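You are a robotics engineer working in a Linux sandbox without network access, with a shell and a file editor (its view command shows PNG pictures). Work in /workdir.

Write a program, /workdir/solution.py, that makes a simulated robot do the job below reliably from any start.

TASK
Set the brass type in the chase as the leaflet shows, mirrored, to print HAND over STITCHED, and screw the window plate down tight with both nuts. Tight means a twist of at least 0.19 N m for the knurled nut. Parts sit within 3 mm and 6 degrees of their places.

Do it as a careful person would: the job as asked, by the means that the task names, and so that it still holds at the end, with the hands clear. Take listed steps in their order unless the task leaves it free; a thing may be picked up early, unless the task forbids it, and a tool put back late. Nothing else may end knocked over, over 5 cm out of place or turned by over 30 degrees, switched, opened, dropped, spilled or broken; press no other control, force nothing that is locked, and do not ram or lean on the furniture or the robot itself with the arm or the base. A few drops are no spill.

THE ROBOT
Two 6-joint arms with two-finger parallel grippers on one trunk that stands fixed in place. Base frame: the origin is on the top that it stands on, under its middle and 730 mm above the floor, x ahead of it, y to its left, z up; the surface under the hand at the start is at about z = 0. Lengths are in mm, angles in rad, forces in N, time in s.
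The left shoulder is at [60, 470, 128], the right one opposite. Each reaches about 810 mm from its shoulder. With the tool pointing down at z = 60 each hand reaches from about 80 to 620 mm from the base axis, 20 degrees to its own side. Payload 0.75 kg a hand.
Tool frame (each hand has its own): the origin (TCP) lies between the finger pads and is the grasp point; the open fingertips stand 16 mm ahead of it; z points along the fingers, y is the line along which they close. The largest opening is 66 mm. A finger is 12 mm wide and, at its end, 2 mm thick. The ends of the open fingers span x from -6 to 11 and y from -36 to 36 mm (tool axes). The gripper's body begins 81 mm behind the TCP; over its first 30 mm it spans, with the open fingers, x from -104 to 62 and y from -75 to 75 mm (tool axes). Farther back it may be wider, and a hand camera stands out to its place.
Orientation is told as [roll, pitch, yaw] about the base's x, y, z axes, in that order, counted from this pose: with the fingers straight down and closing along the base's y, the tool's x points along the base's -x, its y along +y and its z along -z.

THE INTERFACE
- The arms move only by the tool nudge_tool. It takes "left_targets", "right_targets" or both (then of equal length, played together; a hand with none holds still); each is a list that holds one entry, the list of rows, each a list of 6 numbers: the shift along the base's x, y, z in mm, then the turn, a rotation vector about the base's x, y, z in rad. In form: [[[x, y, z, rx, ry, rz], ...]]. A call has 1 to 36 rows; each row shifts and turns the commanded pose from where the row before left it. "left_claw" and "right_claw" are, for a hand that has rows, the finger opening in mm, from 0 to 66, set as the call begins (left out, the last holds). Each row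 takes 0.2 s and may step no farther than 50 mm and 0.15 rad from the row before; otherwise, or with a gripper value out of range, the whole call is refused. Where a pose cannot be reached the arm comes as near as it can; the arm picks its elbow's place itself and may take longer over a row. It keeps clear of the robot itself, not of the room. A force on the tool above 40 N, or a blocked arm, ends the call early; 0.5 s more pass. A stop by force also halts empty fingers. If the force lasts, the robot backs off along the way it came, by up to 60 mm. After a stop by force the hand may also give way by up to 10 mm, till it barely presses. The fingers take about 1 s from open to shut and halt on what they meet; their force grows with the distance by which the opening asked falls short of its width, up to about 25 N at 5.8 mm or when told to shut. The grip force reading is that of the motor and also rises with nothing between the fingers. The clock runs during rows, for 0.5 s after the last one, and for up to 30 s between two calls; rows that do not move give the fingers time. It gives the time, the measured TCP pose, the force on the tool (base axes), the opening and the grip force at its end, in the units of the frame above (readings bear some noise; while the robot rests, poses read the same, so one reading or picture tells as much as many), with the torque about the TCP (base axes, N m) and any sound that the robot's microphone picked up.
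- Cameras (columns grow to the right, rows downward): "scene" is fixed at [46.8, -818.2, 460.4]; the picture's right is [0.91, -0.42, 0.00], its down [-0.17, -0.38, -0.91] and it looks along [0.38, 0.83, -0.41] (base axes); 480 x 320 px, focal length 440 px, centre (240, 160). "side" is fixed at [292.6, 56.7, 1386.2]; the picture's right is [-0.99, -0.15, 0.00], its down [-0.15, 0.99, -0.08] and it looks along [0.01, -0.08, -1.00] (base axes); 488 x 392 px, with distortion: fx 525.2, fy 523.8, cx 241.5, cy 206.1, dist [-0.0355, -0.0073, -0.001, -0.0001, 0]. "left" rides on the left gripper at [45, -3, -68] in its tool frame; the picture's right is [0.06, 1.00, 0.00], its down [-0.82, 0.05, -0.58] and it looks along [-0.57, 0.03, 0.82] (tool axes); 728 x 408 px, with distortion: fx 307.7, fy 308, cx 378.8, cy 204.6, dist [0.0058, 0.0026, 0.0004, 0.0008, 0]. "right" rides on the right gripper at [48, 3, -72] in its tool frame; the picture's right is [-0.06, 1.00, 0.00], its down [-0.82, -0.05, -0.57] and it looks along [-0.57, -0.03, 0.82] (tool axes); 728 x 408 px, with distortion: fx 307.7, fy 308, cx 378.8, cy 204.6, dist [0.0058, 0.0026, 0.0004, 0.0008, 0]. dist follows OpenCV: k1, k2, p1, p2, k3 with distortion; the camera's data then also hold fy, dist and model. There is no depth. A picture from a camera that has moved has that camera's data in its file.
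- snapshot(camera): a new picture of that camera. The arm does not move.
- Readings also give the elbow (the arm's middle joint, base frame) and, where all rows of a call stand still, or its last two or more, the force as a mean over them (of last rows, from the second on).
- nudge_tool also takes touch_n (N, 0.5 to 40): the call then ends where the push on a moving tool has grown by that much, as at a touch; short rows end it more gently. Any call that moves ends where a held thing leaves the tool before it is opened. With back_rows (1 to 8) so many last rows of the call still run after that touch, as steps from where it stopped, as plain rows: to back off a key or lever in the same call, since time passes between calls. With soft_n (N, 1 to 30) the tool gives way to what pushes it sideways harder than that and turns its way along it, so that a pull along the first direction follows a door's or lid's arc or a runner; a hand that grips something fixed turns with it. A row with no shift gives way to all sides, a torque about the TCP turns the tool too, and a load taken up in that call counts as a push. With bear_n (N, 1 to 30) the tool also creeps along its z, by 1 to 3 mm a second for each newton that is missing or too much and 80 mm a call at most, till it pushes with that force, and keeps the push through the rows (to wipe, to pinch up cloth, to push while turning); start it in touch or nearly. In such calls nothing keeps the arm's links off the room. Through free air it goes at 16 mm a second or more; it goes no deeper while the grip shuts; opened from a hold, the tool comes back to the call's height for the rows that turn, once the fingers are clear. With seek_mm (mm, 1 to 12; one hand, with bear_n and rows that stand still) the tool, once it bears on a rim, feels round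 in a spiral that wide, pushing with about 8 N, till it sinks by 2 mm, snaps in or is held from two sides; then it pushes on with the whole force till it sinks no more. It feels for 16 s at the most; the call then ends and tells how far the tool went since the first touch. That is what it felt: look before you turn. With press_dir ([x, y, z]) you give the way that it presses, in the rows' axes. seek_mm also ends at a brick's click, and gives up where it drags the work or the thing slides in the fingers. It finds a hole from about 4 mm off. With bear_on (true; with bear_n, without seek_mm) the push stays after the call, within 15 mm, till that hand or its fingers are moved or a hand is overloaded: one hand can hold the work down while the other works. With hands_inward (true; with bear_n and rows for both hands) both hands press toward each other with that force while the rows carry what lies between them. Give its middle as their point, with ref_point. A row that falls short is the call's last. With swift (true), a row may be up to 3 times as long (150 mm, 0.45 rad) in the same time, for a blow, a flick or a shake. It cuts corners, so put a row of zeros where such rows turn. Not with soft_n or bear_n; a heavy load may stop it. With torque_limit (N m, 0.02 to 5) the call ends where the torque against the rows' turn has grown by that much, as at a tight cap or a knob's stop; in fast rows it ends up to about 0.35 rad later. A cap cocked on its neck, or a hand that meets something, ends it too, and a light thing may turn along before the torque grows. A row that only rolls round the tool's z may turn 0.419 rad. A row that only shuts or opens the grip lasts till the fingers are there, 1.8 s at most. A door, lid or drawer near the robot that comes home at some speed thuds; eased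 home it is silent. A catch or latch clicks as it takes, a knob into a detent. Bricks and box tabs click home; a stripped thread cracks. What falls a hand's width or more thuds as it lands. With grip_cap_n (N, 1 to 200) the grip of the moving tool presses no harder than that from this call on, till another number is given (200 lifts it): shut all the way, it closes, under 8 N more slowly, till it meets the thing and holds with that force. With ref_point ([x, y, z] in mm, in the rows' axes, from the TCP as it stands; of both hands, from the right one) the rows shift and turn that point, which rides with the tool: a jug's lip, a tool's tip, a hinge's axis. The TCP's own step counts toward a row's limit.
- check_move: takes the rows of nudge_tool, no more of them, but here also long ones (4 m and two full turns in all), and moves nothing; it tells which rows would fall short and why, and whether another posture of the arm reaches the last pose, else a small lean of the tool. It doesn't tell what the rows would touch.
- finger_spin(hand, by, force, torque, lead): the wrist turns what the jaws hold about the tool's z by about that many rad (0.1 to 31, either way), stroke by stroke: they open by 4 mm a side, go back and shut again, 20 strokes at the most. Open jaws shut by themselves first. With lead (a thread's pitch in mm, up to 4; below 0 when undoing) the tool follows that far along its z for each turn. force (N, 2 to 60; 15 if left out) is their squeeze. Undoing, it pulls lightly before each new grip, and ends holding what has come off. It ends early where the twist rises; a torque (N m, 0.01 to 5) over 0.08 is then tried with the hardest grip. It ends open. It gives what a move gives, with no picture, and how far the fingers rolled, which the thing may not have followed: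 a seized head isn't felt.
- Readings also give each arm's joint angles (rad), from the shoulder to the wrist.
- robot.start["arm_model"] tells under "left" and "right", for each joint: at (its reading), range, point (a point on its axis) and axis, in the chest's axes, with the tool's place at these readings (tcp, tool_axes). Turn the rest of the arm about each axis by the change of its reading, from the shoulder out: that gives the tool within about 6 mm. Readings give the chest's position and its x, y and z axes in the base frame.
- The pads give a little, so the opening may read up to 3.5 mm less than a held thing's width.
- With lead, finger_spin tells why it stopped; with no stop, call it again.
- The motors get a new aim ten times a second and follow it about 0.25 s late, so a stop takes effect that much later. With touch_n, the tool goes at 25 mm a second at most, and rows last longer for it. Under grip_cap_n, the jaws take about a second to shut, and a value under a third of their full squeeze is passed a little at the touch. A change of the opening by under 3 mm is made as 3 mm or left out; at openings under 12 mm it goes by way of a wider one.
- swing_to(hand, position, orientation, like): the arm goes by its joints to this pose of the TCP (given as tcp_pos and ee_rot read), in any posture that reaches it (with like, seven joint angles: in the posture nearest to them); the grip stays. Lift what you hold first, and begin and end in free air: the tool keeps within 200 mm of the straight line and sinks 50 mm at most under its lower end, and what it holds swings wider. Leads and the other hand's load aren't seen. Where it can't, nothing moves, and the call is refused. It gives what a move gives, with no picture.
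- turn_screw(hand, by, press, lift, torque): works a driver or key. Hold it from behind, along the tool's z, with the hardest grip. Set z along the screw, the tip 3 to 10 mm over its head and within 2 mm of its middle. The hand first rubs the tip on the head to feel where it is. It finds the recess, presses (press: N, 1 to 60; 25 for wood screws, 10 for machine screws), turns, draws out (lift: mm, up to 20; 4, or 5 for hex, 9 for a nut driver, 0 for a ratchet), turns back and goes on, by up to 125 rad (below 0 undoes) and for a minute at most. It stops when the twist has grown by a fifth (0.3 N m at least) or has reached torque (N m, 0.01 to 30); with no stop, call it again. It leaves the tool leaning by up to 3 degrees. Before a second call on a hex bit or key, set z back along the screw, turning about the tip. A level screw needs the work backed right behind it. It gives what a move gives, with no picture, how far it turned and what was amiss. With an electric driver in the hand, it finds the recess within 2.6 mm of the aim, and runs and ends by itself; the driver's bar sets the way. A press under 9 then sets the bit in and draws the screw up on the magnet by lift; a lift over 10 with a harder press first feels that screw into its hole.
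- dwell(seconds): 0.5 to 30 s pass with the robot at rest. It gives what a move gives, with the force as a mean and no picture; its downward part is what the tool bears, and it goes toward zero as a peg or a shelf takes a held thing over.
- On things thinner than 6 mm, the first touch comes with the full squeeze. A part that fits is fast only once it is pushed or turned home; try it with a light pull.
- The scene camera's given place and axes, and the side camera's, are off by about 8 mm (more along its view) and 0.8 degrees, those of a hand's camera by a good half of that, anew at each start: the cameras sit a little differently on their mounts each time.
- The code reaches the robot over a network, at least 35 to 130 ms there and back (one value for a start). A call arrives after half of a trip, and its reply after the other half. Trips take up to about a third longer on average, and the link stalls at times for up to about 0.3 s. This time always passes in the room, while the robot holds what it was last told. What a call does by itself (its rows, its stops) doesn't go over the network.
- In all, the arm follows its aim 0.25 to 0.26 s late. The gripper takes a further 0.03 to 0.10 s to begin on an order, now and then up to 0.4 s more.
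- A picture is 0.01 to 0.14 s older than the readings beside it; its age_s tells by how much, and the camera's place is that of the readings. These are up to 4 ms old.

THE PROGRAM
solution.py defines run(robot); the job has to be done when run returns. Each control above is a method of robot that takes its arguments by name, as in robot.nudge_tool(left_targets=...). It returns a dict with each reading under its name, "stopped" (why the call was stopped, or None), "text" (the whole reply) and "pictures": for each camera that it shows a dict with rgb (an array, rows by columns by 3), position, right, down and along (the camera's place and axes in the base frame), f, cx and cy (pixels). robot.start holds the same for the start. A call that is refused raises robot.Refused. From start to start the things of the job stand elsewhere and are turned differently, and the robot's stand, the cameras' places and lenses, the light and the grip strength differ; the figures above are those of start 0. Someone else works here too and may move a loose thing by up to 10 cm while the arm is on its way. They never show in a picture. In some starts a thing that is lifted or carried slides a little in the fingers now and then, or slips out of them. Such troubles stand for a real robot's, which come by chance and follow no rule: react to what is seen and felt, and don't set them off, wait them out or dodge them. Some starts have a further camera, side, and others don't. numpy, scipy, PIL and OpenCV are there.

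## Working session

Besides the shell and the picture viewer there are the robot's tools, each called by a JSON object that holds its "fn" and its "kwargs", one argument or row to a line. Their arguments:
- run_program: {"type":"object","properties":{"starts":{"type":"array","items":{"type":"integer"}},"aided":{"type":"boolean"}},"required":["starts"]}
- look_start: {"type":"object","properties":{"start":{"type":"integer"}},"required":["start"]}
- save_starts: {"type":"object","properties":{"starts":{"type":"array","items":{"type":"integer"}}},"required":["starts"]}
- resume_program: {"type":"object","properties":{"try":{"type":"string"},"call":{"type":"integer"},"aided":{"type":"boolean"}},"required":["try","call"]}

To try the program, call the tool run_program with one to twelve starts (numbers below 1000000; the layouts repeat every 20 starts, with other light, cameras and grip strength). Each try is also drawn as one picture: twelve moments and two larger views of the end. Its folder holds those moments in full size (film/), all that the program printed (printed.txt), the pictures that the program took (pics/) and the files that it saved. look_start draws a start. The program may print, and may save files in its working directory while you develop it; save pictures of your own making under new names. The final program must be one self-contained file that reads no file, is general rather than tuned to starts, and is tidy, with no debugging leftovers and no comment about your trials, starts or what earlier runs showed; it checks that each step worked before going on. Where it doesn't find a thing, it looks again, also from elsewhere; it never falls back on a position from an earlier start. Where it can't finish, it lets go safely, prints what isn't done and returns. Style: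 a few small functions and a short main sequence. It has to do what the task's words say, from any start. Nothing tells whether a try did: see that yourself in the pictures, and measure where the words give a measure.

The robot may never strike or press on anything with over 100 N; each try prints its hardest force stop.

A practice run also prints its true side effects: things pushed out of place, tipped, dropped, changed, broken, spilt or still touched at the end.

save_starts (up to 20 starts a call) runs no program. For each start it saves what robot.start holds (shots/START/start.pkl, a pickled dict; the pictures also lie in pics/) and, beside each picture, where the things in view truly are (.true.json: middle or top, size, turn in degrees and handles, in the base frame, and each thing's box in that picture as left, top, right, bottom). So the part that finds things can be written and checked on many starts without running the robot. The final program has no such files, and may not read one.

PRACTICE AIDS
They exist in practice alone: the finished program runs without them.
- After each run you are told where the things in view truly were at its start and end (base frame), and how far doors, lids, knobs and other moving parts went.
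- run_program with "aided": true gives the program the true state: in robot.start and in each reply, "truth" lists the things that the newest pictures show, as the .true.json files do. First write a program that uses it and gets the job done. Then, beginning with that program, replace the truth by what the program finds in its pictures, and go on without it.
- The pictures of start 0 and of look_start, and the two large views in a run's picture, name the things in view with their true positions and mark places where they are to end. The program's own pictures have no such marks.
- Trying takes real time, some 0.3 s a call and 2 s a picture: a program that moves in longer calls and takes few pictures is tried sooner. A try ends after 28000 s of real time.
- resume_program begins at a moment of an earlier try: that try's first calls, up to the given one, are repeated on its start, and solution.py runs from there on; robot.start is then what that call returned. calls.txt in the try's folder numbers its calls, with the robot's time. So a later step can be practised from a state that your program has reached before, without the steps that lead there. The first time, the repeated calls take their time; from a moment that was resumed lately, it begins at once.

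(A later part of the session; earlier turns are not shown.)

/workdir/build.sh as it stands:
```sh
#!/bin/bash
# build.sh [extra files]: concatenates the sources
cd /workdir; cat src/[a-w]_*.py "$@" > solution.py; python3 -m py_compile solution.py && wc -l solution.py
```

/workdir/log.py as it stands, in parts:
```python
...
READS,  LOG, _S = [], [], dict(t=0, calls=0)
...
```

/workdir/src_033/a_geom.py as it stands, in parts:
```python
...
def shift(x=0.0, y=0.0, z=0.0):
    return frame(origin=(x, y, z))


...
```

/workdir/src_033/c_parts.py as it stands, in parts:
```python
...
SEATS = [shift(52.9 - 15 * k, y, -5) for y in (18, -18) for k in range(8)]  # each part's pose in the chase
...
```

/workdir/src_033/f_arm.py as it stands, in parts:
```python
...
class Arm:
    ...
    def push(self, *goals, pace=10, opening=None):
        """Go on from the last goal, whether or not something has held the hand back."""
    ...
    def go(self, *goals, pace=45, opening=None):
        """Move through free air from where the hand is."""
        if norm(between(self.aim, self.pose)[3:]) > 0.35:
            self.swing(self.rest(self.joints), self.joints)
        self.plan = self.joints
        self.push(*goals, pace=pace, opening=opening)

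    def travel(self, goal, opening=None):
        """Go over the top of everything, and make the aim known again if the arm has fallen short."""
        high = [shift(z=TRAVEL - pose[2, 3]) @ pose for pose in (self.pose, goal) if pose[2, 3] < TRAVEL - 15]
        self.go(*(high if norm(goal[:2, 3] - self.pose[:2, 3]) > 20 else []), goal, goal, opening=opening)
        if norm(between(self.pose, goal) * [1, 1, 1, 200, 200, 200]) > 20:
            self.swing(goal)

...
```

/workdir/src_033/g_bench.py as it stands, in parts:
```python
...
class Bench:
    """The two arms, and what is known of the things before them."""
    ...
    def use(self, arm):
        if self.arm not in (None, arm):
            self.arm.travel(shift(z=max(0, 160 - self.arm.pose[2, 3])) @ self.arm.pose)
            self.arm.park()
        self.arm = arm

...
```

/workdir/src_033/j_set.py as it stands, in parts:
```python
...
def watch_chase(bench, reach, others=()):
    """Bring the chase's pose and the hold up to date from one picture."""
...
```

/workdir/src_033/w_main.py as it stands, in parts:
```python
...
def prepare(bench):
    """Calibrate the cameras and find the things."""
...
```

```bash
cd /workdir; sed -n '/== nut 18/,$p' runs/033_start12/trace.txt | cut -c1-150 | tail -32; cat rd.py
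```

```text
    v276 None q 0.00 0.75/306 C [300.6  15.1  29.3  93.6] F [2 4 0]
    v277 None q 0.00 0.75/337 C [301.1  15.5  29.8  93.6] F [-3 -4  0]
   NUT v277 h 6.3 -> 6.6 fit [-0.5  0.2  6.5  0.1  0.3  0. ] q 0.82/104 hand [ 1.6  1.1 15.8  0.4 -0.   0.1]
     stroke op 24.6
    v278 None q 0.00 0.77/334 C [298.5  13.1  29.6  92.8] F [1 1 0]
   NUT v278 h 5.7 -> 5.8 fit [-0.6  0.2  5.7  0.1  0.2  0. ] q 0.80/103 hand [ 1.9  1.9 11.6  0.5 -0.1  0. ]
     stroke op 24.6
    v279 None q 0.00 0.77/330 C [296.7   9.6  30.   91.7] F [1 1 0]
    v280 None q 0.00 0.76/342 C [296.7   9.4  29.9  91.6] F [-3 -3  0]
   NUT v280 h 4.9 -> 4.9 fit [-0.6  0.3  4.8 -0.   0.3 -0. ] q 0.79/103 hand [ 2.   0.6 13.8  0.2 -0.1  0.1]
     stroke op 24.6
    v281 None q 0.00 0.76/325 C [295.2   7.3  30.   91.3] F [1 0 0]
   NUT v281 h 4.0 -> 4.0 fit [-0.6  0.2  3.9  0.2  0.5  0. ] q 0.80/103 hand [ 2.2  1.8 11.3  0.6 -0.1  0. ]
     stroke op 24.6
    v282 None q 0.00 0.77/338 C [293.5   4.7  29.9  90.4] F [ 3  2 -1]
   NUT v282 h 3.1 -> 2.9 fit [-0.6  0.3  2.9  0.2  0.7  0. ] q 0.76/99 hand [ 1.7  0.7 11.7  0.5 -0.   0.1]
     stroke op 24.6
    v283 None q 0.00 0.78/328 C [291.8   1.9  29.8  89.8] F [3 4 0]
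    v284 None q 0.00 0.77/335 C [292.1   2.   30.2  89.5] F [-2 -5 -1]
   NUT v284 h 2.0 -> 1.9 fit [-0.5  0.3  1.9 -0.1 -0.1 -0. ] q 0.79/104 hand [ 2.4  0.6 14.2  0.2  0.1 -0. ]
     TIGHTEN 0.08 op 23.9 -0.68:0.05 -0.98:0.08 -1.28:0.03 -1.58:0.01 -1.88:0.06 -2.18:0.08 -2.48:0.09 -2.78:0.09
    v285 None q 0.00 0.76/296 C [289.2  -0.5  30.2  88.4] F [0 0 0]
    v286 None q 0.00 0.77/337 C [289.4  -0.6  30.3  88.3] F [-1 -3 -3]
   NUT v286 h 1.9 -> 1.3 fit [-0.7  0.3  1.3 -0.   0.1 -0. ] q 0.81/106 hand [ 2.9  0.7 13.6  0.1  0.1 -0. ]
     TIGHTEN 0.10 op 23.9 -1.36:0.09 -1.67:0.10 -1.73:0.07 -2.02:0.08 -2.32:0.10 -2.39:0.13 -2.45:0.07 -2.75:0.06
    v287 None q 0.00 0.78/289 C [286.3  -3.4  30.1  87.2] F [ 2  4 -1]
    v288 None q 0.00 0.77/337 C [286.6  -3.3  30.4  87. ] F [-1 -1  1]
   NUT v288 h 1.3 -> 0.9 fit [-0.7  0.3  0.9 -0.1  0.3 -0. ] q 0.85/112 hand [ 3.1  0.9 14.1 -0.1  0.1  0.2]
     TIGHTEN 0.35 op 23.9 0.17:0.15 0.11:0.22 0.04:0.23 -0.01:0.25 -0.06:0.34 -0.13:0.35 -0.18:0.47 -0.24:0.51
The type is set and both nuts are tight.
   TROUBLE None
END t=1286 calls 812 views 289 real 2275 cpu 145 mem 327
from dev import *
import sys
run,t0,t1=sys.argv[1],float(sys.argv[2]),float(sys.argv[3])
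R=pickle.load(open(f'runs/{run}/reads.pkl','rb'))
st=pickle.load(open('shots/0/start.pkl','rb'))
class P: start=st
A={h:Arm(P,h) for h in HANDS}
np.set_printoptions(precision=2,suppress=True,linewidth=220)
for t,h,j,aj,F,M,J,op,fn in R:
    if t0<=t<=t1:
        p=A[h].forward(j)[0]; a=A[h].forward(aj)[0]
        print('%.1f'%t,h[0],fn[:7],'p',p[:3,3].round(),'z',p[:3,2].round(2),'x',p[:3,0].round(2),'j',j.round(2),'aim-',(between(p,a)[:3]).round().astype(int),'F',np.round(F).astype(int),'M',np.round(M,1),'op %.0f'%op)
```

```bash
cd /workdir; cat > x8.py <<'EOF'


def main(robot):
    bench = Bench(robot); prepare(bench); arm = bench.arms[0]; bench.use(arm); _S["seat"] = SEATS[0]
    c = bench.chase
    arm.travel(c @ shift(-45, 18, 70), 0); watch_chase(bench, 33); c = bench.chase
    arm.go(c @ shift(-45, 18, 25)); watch_chase(bench, 8); c = bench.chase
    arm.go(c @ shift(-45, 18, 11), pace=4)
    arm.push(c @ shift(-135, 18, 11), pace=6)
    arm.go(shift(z=60) @ arm.pose); bench.use(None)
EOF
./build.sh log.py x8.py
```

```text
1789 solution.py
```

{"fn": "run_program", "kwargs": {
  "starts": [10],
  "aided": true
}}

```text
start 10: the program ran to its end; ended at 74 s after 57 calls; force stops 0; side effects: none; picture: runs/034_start10/film.png
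truly, at the start (base frame, mm): type chase middle [250.0, 46.0, 29.0], turned -90.0 degrees; letter a block middle [240.0, 358.0, 27.0], turned -169.0 degrees; letter c block middle [313.0, 367.0, 27.0], turned 92.0 degrees; letter d block middle [349.0, 122.0, 27.0], turned 71.0 degrees; letter d block middle [355.0, -77.0, 27.0], turned 103.0 degrees; letter e block middle [326.0, 281.0, 27.0], turned 11.0 degrees; letter h block middle [365.0, 296.0, 27.0], turned -42.0 degrees; letter h block middle [347.0, 215.0, 27.0], turned 157.0 degrees; letter i block middle [316.0, 84.0, 27.0], turned 128.0 degrees; letter n block middle [231.0, -104.0, 27.0], turned -81.0 degrees; letter s block middle [378.0, -118.0, 27.0], turned 103.0 degrees; letter t block middle [361.0, -279.0, 27.0], turned 14.0 degrees; letter t block middle [341.0, -235.0, 27.0], turned -62.0 degrees; blank spacing block middle [310.0, -91.0, 25.0], turned -164.0 degrees; blank spacing block middle [361.0, -24.0, 25.0], turned -150.0 degrees; lozenge block middle [377.0, -189.0, 27.0], turned 54.0 degrees
truly, at the end (base frame, mm): type chase middle [248.0, 94.0, 29.0], turned -87.0 degrees; letter a block middle [240.0, 358.0, 27.0], turned -169.0 degrees; letter c block middle [313.0, 367.0, 27.0], turned 92.0 degrees; letter d block middle [349.0, 122.0, 27.0], turned 71.0 degrees; letter d block middle [355.0, -77.0, 27.0], turned 103.0 degrees; letter e block middle [326.0, 281.0, 27.0], turned 11.0 degrees; letter h block middle [365.0, 296.0, 27.0], turned -42.0 degrees; letter h block middle [347.0, 215.0, 27.0], turned 157.0 degrees; letter i block middle [316.0, 84.0, 27.0], turned 128.0 degrees; letter n block middle [231.0, -104.0, 27.0], turned -81.0 degrees; letter s block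 middle [378.0, -118.0, 27.0], turned 103.0 degrees; letter t block middle [361.0, -279.0, 27.0], turned 14.0 degrees; letter t block middle [341.0, -235.0, 27.0], turned -62.0 degrees; blank spacing block middle [310.0, -91.0, 25.0], turned -164.0 degrees; blank spacing block middle [361.0, -24.0, 25.0], turned -150.0 degrees; lozenge block middle [377.0, -189.0, 27.0], turned 54.0 degrees
END t=74 calls 35 views 22 real 94 cpu 24 mem 276
```

```bash
cd /workdir && ls && wc -l src/*
```

```text
Ms.pkl
P.txt
__pycache__
b1.py
b2.py
b3.py
b4.py
base0.py
base1.py
build.sh
c1.py
chase_bench.pkl
crop.py
dev.py
e1.py
e2.py
e3.py
ed.py
f1.py
f2.py
fg.npy
fing.pkl
g1.py
g2.py
gl1.py
gl2.py
h1.py
kin.py
log.py
m1.py
m2.py
m3.py
m4.py
mask1.npy
mkres.py
mont.py
n1.py
n2.py
n3.py
n4.py
n5.py
nn.py
p1.py
p2.py
p3.py
pics
py
q1.py
q2.py
q3.py
q4.py
q5.py
q6.py
r1.py
r2.py
rd.py
res.py
runs
s1.py
s2.py
s3.py
sd.pkl
sheet.py
shots
solution.py
spots.pkl
src
src_009
src_023
src_025
src_029
src_030
src_032
src_033
src_old
start0
t1.py
t2.py
t3.py
t4.py
t5.py
t6.py
t7.py
t8.py
t9.py
tab.py
tr.sh
v1.py
v2.py
v3.py
v4.py
view
vis0.py
x1.py
x2.py
x3.py
x4.py
x5.py
x6.py
x7.py
x8.py
z1.py
z2.py
   89 src/a_geom.py
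   79 src/b_shapes.py
  115 src/c_parts.py
  156 src/d_view.py
  191 src/e_find.py
  195 src/f_arm.py
  165 src/g_bench.py
  204 src/h_plan.py
  184 src/i_move.py
   70 src/j_set.py
  129 src/k_clamp.py
  107 src/w_main.py
 1684 total
```

```bash
cd /workdir && cat src/a_geom.py src/b_shapes.py src/c_parts.py src/d_view.py
```

```text
import copy
from collections import namedtuple

import cv2
import numpy as np
from scipy.spatial.transform import Rotation

PI = np.pi
X, Y, Z = np.eye(3)
HANDS = ("left", "right")
Thing = namedtuple("Thing", "name pose quality view", defaults=(0, None))


class Trouble(Exception):
    """A step did not go as it should."""


class ChaseLost(Trouble):
    """The chase does not show where it was."""


class Unfinished(Exception):
    """The job cannot be finished."""


# ---------------------------------------------------------------- geometry

def rot(vector):
    return cv2.Rodrigues(np.asarray(vector, float))[0]


def rotvec(matrix):
    return Rotation.from_matrix(matrix[:3, :3]).as_rotvec()


def frame(axes=np.eye(3), origin=(0, 0, 0)):
    pose = np.eye(4)
    pose[:3, :3], pose[:3, 3] = axes, origin
    return pose


def shift(x=0.0, y=0.0, z=0.0):
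    return frame(origin=(x, y, z))


def turn(vector):
    return frame(rot(vector))


def inv(pose):
    return frame(pose[:3, :3].T, -pose[:3, :3].T @ pose[:3, 3])


def apply(pose, points):
    return np.asarray(points, float) @ pose[:3, :3].T + pose[:3, 3]


def moved(pose, step):
    """The pose shifted by step[:3] and turned by step[3:] about its origin, in base axes."""
    return frame(rot(step[3:]) @ pose[:3, :3], pose[:3, 3] + step[:3])


def between(a, b):
    """The step that takes pose a to pose b."""
    return np.r_[b[:3, 3] - a[:3, 3], rotvec(b[:3, :3] @ a[:3, :3].T)]


def norm(vector):
    return np.linalg.norm(vector, axis=-1)


def unit(vector):
    return vector / np.maximum(norm(vector), 1e-9)[..., None]


def heading(pose):
    return np.arctan2(pose[1, 0], pose[0, 0])


def wrap(angle, period=2 * PI):
    return (angle + period / 2) % period - period / 2


def upright(x, y, z, yaw):
    return frame(rot(Z * yaw), (x, y, z))


def grid(*axes):
    return np.stack(np.meshgrid(*axes, indexing="ij"), -1).reshape(-1, len(axes))


# ---------------------------------------------------------------- shapes

# An edge between two materials shows in the first colour channel in which their levels differ.
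CHANNELS = np.array([[.4, -1.1, .2], [.5, .5, -1], [1, -.5, -.5], [-1.5, 2, -.5], [.33, .33, .33]])
DARK, GOLD, RED, GREEN, LIGHT = range(5)
GROUND, BRASS, GILT, INK, STEEL, PIT, ALLOY, BLACK, JET = range(9)
LEVELS = np.array([[0, 0, 0, 1, 1], [0, 1, 0, 0, 0], [0, 1, 0, 0, 1], [0, 0, 0, 0, 1],
                   [0, 0, 0, 0, 1], [0, 0, 0, 0, 0], [0, 0, 0, 0, 2], [1, 0, 0, 0, 0], [2, 0, 0, 0, 0]])


def box(x0, x1, y0, y1):
    return np.array([[x0, y0], [x1, y0], [x1, y1], [x0, y1]], float)


def circle(radius, x=0.0, corners=20):
    angle = np.arange(corners) * 2 * PI / corners
    return np.c_[x + radius * np.cos(angle), radius * np.sin(angle)]


def along(a, b, step):
    """Points on a segment, clear of its ends, each with the segment's direction."""
    length = norm(b - a)
    count = max(1, int(length / step))
    share = (np.arange(count) + 0.5) / count
    return np.c_[a + share[:, None] * (b - a), np.tile((b - a) / length, (count, 1))]


def outline(polygon, z, step):
    ring = np.c_[polygon, np.full(len(polygon), z)]
    return np.vstack([along(a, b, step) for a, b in zip(ring, np.roll(ring, -1, 0))])


class Shape:
    """Upright prisms (polygon, bottom, top, top material, side material) and marks on level faces.

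    The play is how far the edges of the real thing may lie from these.
    """

    def __init__(self, prisms, step, play=0.0):
        self.parts, self.play, edges = [], play, [np.zeros((0, 6))]
        for polygon, low, high, top, side in prisms:
            sides = np.c_[unit(np.roll(polygon, -1, 0) - polygon) @ [[0, -1], [1, 0]], np.zeros(len(polygon))]
            offsets = np.r_[(sides[:, :2] * polygon).sum(1), high, -low]
            middle = np.r_[polygon.mean(0), (low + high) / 2]
            radius = np.hypot(norm(polygon - middle[:2]).max(), (high - low) / 2)
            self.parts.append((middle, radius, np.vstack([sides, Z, -Z]), offsets, np.r_[[side] * len(sides), top, side]))
            edges += [outline(polygon, low, step), outline(polygon, high, step)]
            edges += [along(np.r_[p, low], np.r_[p, high], step) for p in polygon]
        self.edges, self.marks = np.vstack(edges), np.zeros((0, 8))

    def mark(self, points, channel, facing=1):
        """Add an outline on a face that looks up or down. Seen from outside, the channel is higher on its left."""
        self.marks = np.vstack([self.marks, np.c_[points, np.tile([channel, facing], (len(points), 1))]])
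        return self

    def add(self, other, offset):
        self.parts += [(middle + offset, radius, normals, offsets + normals @ offset, materials)
                       for middle, radius, normals, offsets, materials in other.parts]
        self.edges = np.vstack([self.edges, other.edges[::2] + np.r_[offset, 0, 0, 0]])
        self.marks = np.vstack([self.marks, other.marks[::2] + np.r_[offset, 0, 0, 0, 0, 0]])


def cast(eye, rays, bodies):
    """Distance to the first surface along each ray, and its material."""
    depth, material = np.full(len(rays), 1e4), np.full(len(rays), GROUND)
    for shape, pose in bodies:
        start, local = apply(inv(pose), eye), rays @ pose[:3, :3]
        for middle, radius, normals, offsets, materials in shape.parts:
            near = np.flatnonzero((local @ (middle - start)) ** 2 > norm(middle - start) ** 2 - radius ** 2)
            slope = local[near] @ normals.T
            reach = (offsets - normals @ start) / np.where(abs(slope) < 1e-9, 1e-9, slope)
            entries = np.where(slope < -1e-9, reach, -1e9)
            face, entry = entries.argmax(1), entries.max(1)
            hit = (entry < np.where(slope >= -1e-9, reach, 1e9).min(1)) & (entry > 0) & (entry < depth[near])
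            lit = np.where((materials == BRASS) & (normals @ pose[2, :3] > 0.85), GILT, materials)
            depth[near[hit]], material[near[hit]] = entry[hit], lit[face[hit]]
    return depth, material


# ---------------------------------------------------------------- the parts

# Outlines of the mirrored faces in about tenths of a millimetre: x y x y ..., holes after a bar.
GLYPHS = {
    "A": "-56 -53 -33 -53 -19 -25 19 -25 33 -53 56 -53 10 53 -9 53|-10 -5 0 17 11 -5",
    "C": "-51 -43 -32 -51 -10 -53 15 -49 35 -37 48 -19 52 0 47 21 35 36 15 49 -10 53 -32 51 -51 43 -51 21 -31 "
         "30 -12 33 7 30 22 18 28 0 22 -18 7 -30 -12 -33 -31 -30 -51 -21",
    "D": "54 -53 54 53 5 53 -19 48 -38 35 -50 18 -54 0 -50 -19 -38 -36 -19 -48 5 -53|"
         "30 -33 5 -33 -15 -27 -26 -15 -30 0 -26 15 -15 27 5 33 30 33",
    "E": "34 -53 34 53 -33 53 -33 33 11 33 11 10 -32 10 -32 -10 11 -10 11 -33 -34 -33 -34 -53",
    "H": "50 -53 50 53 26 53 26 11 -26 11 -26 53 -50 53 -50 -53 -26 -53 -26 -11 26 -11 26 -53",
    "I": "12 -53 12 53 -12 53 -12 -53",
    "N": "54 -53 54 53 33 53 -32 -15 -32 53 -54 53 -54 -53 -33 -53 32 15 32 -53",
    "S": "32 -43 32 -18 16 -30 3 -33 -7 -32 -11 -24 -6 -15 26 6 33 24 28 39 16 49 0 53 -14 51 -30 44 -30 21 "
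         "-13 31 -2 33 7 31 10 24 5 16 -25 -3 -33 -24 -28 -41 -15 -50 0 -53 15 -51",
    "T": "12 -53 12 33 49 33 49 53 -49 53 -49 33 -12 33 -12 -53",
    "*": "0 -53 53 0 0 53 -53 0",
    "_": "",
}
GLYPHS = {name: [np.array(ring.split(), float).reshape(-1, 2) / 9.8 for ring in text.split("|") if ring]
          for name, text in GLYPHS.items()}
BLANK, UNREAD, NUT, PLATE = "_", "?", "nut", "plate"
HALF_WAY_ROUND = [*"HIN*", BLANK, UNREAD, PLATE]
TYPE = "_*HAND*_" + "STITCHED"  # the far row, then the near one, each from right to left
STUD, FACE = 100.0, 23.1
PARTS = [*TYPE, PLATE, NUT, NUT]
SEATS = [shift(52.9 - 15 * k, y, -5) for y in (18, -18) for k in range(8)]  # each part's pose in the chase
SEATS += [shift(z=2.7), shift(STUD, 0, 10.7), shift(-STUD, 0, 10.7)]
FOOT, BODY = box(-7.35, 7.35, -9.8, 9.8), box(-7.35, 7.35, -6.95, 6.95)


def body_top(name):
    return 18.5 if name == BLANK else 20.9


def block_shape(name, stretch=1.0):
    """A type block: x along the row, y across it, the origin under the foot."""
    top = {BLANK: BRASS, UNREAD: GROUND}.get(name, INK)
    shape = Shape([(FOOT * (stretch, 1), 0, 5.2, BRASS, BRASS), (BODY * (stretch, 1), 5.2, body_top(name), top, BRASS)], 1.2)
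    for ring in GLYPHS.get(name, []):
        shape.mark(outline(ring, FACE, 1.2), LIGHT)
    return shape


def chase_shape(count):
    """The chase with so many parts: x to the right, y away from the red stripe, the origin amid its top."""
    walls = [box(-117.6, -60.9, -38, 38), box(60.9, 117.6, -38, 38), box(-60.9, 60.9, -38, -28.6),
             box(-60.9, 60.9, -7.2, 7.2), box(-60.9, 60.9, 28.6, 38)]
    prisms = [(wall, -5, 0, STEEL, PIT) for wall in walls] + [(box(-117.6, 117.6, -38, 38), -15, -5, PIT, PIT)]
    shape = Shape(prisms, 2.0, 0.6 * (count > len(TYPE))).mark(outline(box(-50, 50, -36.5, -32.2), 0.1, 2.0), RED)
    shape.edges = shape.edges[shape.edges[:, 2] == 0]
    for name, seat in zip(PARTS[:count], SEATS):
        shape.add(MOUNTED[name], seat[:3, 3])
    if count == len(TYPE):  # only what shows both with the plate and without it
        shape.edges = shape.edges[(abs(shape.edges[:, :2]) > (117, 37)).any(1)]
    shape.marks = shape.marks[abs(shape.marks[:, 0]) < 70]
    return shape


def plate_shape(sides):
    """The window plate, with the axes of the chase and the origin in the middle of its underside."""
    bars = [box(-113, -60.6, -28.8, 28.8), box(60.6, 113, -28.8, 28.8), box(-60.6, 60.6, -28.8, -25.5),
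            box(-60.6, 60.6, -10.4, 10.4), box(-60.6, 60.6, 25.5, 28.8)]
    shape = Shape([(bar, 0, 3, ALLOY, sides) for bar in bars], 2.0)
    for x in (-STUD, STUD):
        shape.mark(outline(circle(3.65, x)[::-1], 3, 1.0), LIGHT)
    return shape


def nut_shape(top, sides):
    """A knurled nut, the origin in its middle."""
    shape = Shape([(circle(12.65, corners=32), -4.4, 4.4, top, sides)], 1.2, 0.4)
    return shape.mark(outline(circle(3.5)[::-1], 4.4, 1), LIGHT).mark(outline(circle(3.5), -4.4, 1), LIGHT, -1)


def finger_shape(opening):
    """The edges of the two fingers in the hand's frame."""
    shape = Shape([], 1.0)
    for side in (-1, 1):
        outer, tip, heel, inner = finger_corners(opening, side)
        for a, b in ((outer, tip), (tip, heel), (heel, inner)):
            shape.mark(along(b, a, 1.5) if side > 0 else along(a, b, 1.5), LIGHT)
    return shape


def finger_corners(opening, side):
    """A finger's outline as the hand's camera sees it."""
    return np.array([[-12.2, 9.9, 2.8], [-8.9, 0.1, -16], [1.3, -0.1, -15.45], [12.4, 3.0, 14.5]]) * [1, side, 1] \
        + Y * side * opening / 2


# Polished sides mirror what is around them, so the parts look different when loose and when mounted.
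SHAPES = {**{name: block_shape(name) for name in [*GLYPHS, UNREAD]}, NUT: nut_shape(BLACK, BLACK), PLATE: plate_shape(GROUND)}
MOUNTED = {**{name: block_shape(name, 1.021) for name in GLYPHS}, NUT: nut_shape(BLACK, STEEL), PLATE: plate_shape(STEEL)}
HELD = {**SHAPES, NUT: nut_shape(JET, BLACK)}
FACE_OF_S = Shape([], 1.0).mark(outline(GLYPHS["S"][0], FACE, 0.5), LIGHT)
CHASES = [chase_shape(count) for count in range(len(PARTS) + 1)]


def corners(thing):
    return apply(thing.pose, SHAPES[thing.name].edges[:, :3])


def middle_of(thing):
    return apply(thing.pose, Z * {NUT: 0, PLATE: 1.5}.get(thing.name, 10))


def stands(thing):
    return thing.pose[2, 2] > 0.92


def turned_over(thing):
    return thing._replace(pose=thing.pose @ turn(X * PI))


# ---------------------------------------------------------------- pictures

def sample(image, pixels):
    flat = np.asarray(pixels, np.float32).reshape(-1, 2)
    rows = np.zeros((-(-len(flat) // 1024) * 1024 or 1024, 2), np.float32)
    rows[:len(flat)] = flat
    values = cv2.remap(image, rows.reshape(-1, 1024, 2), None, cv2.INTER_LINEAR, borderMode=cv2.BORDER_REPLICATE)
    return values.reshape(len(rows), -1)[:len(flat)].reshape(np.shape(pixels)[:-1] + image.shape[2:])


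def camera_pose(picture):
    axes = np.array([picture["right"], picture["down"], picture["along"]]).T
    return frame(rot(rotvec(axes)), picture["position"])


class View:
    """A hand camera's picture, undistorted and colour balanced, with the poses of the camera and the hand."""

    def __init__(self, picture, hand, mount):
        self.focal = np.array([picture["f"], picture.get("fy", picture["f"])])
        self.centre = np.array([picture["cx"], picture["cy"]])
        matrix = np.r_[np.c_[np.diag(self.focal), self.centre], [Z]]
        rgb = cv2.undistort(picture["rgb"], matrix, np.asarray(picture.get("dist", np.zeros(5)), float))
        rgb = cv2.GaussianBlur(rgb.astype(np.float32), (0, 0), 0.6)
        few = rgb[8:-8:4, 8:-8:4].reshape(-1, 3)
        tint = few / (few.mean(1, keepdims=True) + 1)
        grey = few[(abs(tint[:, 1] - tint[:, ::2].mean(1)) < 0.08) & (abs(tint[:, 0] - tint[:, 2]) < 0.3)].mean(0)
        self.rgb = rgb * np.float32(grey.mean() / grey * 100 / np.median(rgb[8:110:4, 8:-8:4].mean(2)))
        self.size = np.array(rgb.shape[1::-1])
        self.hidden = np.zeros(rgb.shape[:2], np.uint8)
        self.hand, self.pose = hand, hand @ mount

    def hide_fingers(self, opening):
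        for side in (-1, 1):
            outer, tip, heel, inner = finger_corners(opening, side)
            ring = self.project(apply(self.hand, [outer + Y * side * 300, outer, tip, heel, 2.3 * inner - 1.3 * heel]))
            self.hide(np.vstack([ring, [ring[-1, 0], 2000], [ring[0, 0], 2000]]))
        return self

    def hide(self, ring):
        ring = ring.round().astype(np.int32)
        cv2.polylines(cv2.fillPoly(self.hidden, [ring], 1), [ring], True, 1, 5)

    def silhouette(self, thing):
        return cv2.convexHull(self.project(corners(thing)).astype(np.float32))[:, 0]

    @property
    def eye(self):
        return self.pose[:3, 3]

    def project(self, points):
        local = apply(inv(self.pose), points)
        return local[..., :2] / np.maximum(local[..., 2:], 1) * self.focal + self.centre

    def rays(self, pixels):
        flat = (np.asarray(pixels, float) - self.centre) / self.focal
        return unit(np.concatenate([flat, np.ones_like(flat[..., :1])], -1) @ self.pose[:3, :3].T)

    def on_level(self, pixels, z):
        rays = self.rays(pixels)
        return self.eye + rays * (z - self.eye[2]) / np.minimum(rays[..., 2:], -0.05)

    def shows(self, pixels):
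        inside = ((pixels > (9, 6)) & (pixels < self.size - 9)).all(-1)
        return inside & (sample(self.hidden, pixels) == 0)

    def mat(self, points):
        """For each point: 1 where the green mat shows, -1 where something else does, 0 where nothing does."""
        pixels = self.project(points)
        colour = sample(self.rgb, pixels)
        return np.where(colour[..., 1] > 1.2 * colour[..., 0], 1, -1) * self.shows(pixels)


def expected_edges(view, shape, pose, others, hidden_too=False):
    """The shape's points that should show as edges, with the picture's normal and colour channel for each."""
    local = np.vstack([np.pad(shape.edges, ((0, 0), (0, 2))), shape.marks])
    if not hidden_too:
        local = local[view.shows(view.project(apply(pose, local[:, :3])))]
    points, ways, facing = apply(pose, local[:, :3]), local[:, 3:6] @ pose[:3, :3].T, local[:, 7]
    pixels, distance = view.project(points), norm(points - view.eye)
    normals = unit(view.project(points + 0.2 * ways) - pixels) @ [[0, -1], [1, 0]]
    rays = view.rays(np.vstack([pixels + 0.7 * normals, pixels - 0.7 * normals, pixels]))
    depth, material = (a.reshape(3, -1) for a in cast(view.eye, rays, [(shape, pose), *others]))
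    contrast = LEVELS[material[0]] - LEVELS[material[1]]
    channel = (contrast != 0).argmax(1)
    sign = np.sign(contrast[np.arange(len(points)), channel]) * (abs(depth[:2] - distance).min(0) < 4)
    sign = np.where(facing, facing * ((view.eye - points) @ pose[:3, 2]) > 0.25 * distance, sign)
    keep = (sign != 0) & (depth[2] > distance - 0.3)
    return local[keep, :3], (normals * sign[:, None])[keep], np.where(facing, local[:, 6], channel)[keep].astype(int)


def find_edges(view, pixels, normals, channel, span):
    """Offset along each normal of the clearest step in colour within the span, and whether it is one."""
    offsets = np.arange(-span - 1, span + 1.01, 0.5)
    sideways = normals @ [[0, 1], [-1, 0]]
    spots = pixels[:, None] + normals[:, None] * offsets[:, None]
    colour = np.mean([sample(view.rgb, spots + s * sideways[:, None]) for s in (-1.5, 0, 1.5)], 0)
    profile = np.einsum("nkc,nc->nk", colour, CHANNELS[channel])
    rise, middles = profile[:, 3:] - profile[:, :-3], (offsets[3:] + offsets[:-3]) / 2
    best = np.clip((rise * (1 - 0.4 * (middles / (span + 1)) ** 2)).argmax(1), 1, len(middles) - 2)
    a, b, c = (rise[np.arange(len(best)), best + k] for k in (-1, 0, 1))
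    offset = middles[best] + 0.25 * np.clip((a - c) / np.minimum(a - 2 * b + c, -1e-6), -2, 2)
    strong = b > 3 + 0.04 * colour.mean((1, 2))
    return offset, strong & view.shows(pixels + normals * offset[:, None])


def fit(view, shape, guess, spread, others=(), spans=(5, 3, 2, 2), axes=np.eye(3)):
    """Move the shape onto its edges in the picture. The spread is that of the guess, along and about the axes.

    Returns the pose, the share of the expected edge points that were found, and their number.
    """
    pose, stiffness = guess, np.kron(np.eye(2), axes) / spread @ (np.kron(np.eye(2), axes) / spread).T
    for span in spans:
        local, normals, channel = expected_edges(view, shape, pose, others)
        if len(local) < 12:
            return pose, 0.0, 0
        pixels = view.project(apply(pose, local))
        offset, valid = find_edges(view, pixels, normals, channel, span)
        targets = pixels + normals * offset[:, None]
        for scale in (span / 2, span / 4, span / 5):
            points = apply(pose, local)
            pixels = view.project(points)
            error = ((targets - pixels) * normals).sum(1)
            slope = np.stack([((view.project(points + 0.1 * a) - pixels) * normals).sum(1) for a in (X, Y, Z)], 1) * 10
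            jacobian = np.c_[slope, np.cross(points - pose[:3, 3], slope)]
            weighted = jacobian.T * (valid / (1 + (error / scale) ** 2) / max(1, scale) ** 2)
            pull = weighted @ error + stiffness @ between(pose, guess)
            pose = moved(pose, np.linalg.solve(weighted @ jacobian + stiffness, pull))
    found = valid & (abs(error) < np.maximum(0.8, shape.play * view.focal[0] / norm(points - view.eye)))
    return pose, found.mean(), found.sum()


def search(view, shape, guess, reach, step, turns=(0,), others=()):
    """The few poses, within reach of the guess along the base's axes and at one of the turns, with the best edges."""
    local, normals, channel = expected_edges(view, shape, guess, others, hidden_too=True)
    shifts = grid(*[np.linspace(-r, r, 2 * round(r / step) + 1) for r in reach])
    near = view.shows(view.project(apply(guess, local) + grid(*[[-r, r] for r in reach])[:, None])).any(0)
    groups = [np.flatnonzero(near & (np.arctan2(*normals.T) % PI // (PI / 6) == k)) for k in range(6)]
    some = np.concatenate([group[::len(group) // 60 + 1] for group in groups])
    if not len(some):
        return [guess]
    blur = 0.5 * step * view.focal[0] / norm(guess[:3, 3] - view.eye)
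    colours, scores, best = cv2.GaussianBlur(view.rgb, (0, 0), blur), [], []
    poses = [moved(guess, np.r_[0, 0, 0, 0, 0, angle]) for angle in turns]
    for pose in poses:
        pixels = view.project(apply(pose, local[some]) + shifts[:, None])
        rise = sample(colours, pixels + 1.3 * blur * normals[some]) - sample(colours, pixels - 1.3 * blur * normals[some])
        scores.append((np.clip((rise * CHANNELS[channel[some]]).sum(-1), -8, 10) * view.shows(pixels)).sum(1))
    scores, ray = np.array(scores), unit(guess[:3, 3] - view.eye)
    for _ in range(4):
        angle, k = np.unravel_index(scores.argmax(), scores.shape)
        best.append(shift(*shifts[k]) @ poses[angle])
        scores[:, norm(np.cross(shifts - shifts[k], ray)) < 2.5 * step] = -np.inf
    return best
```

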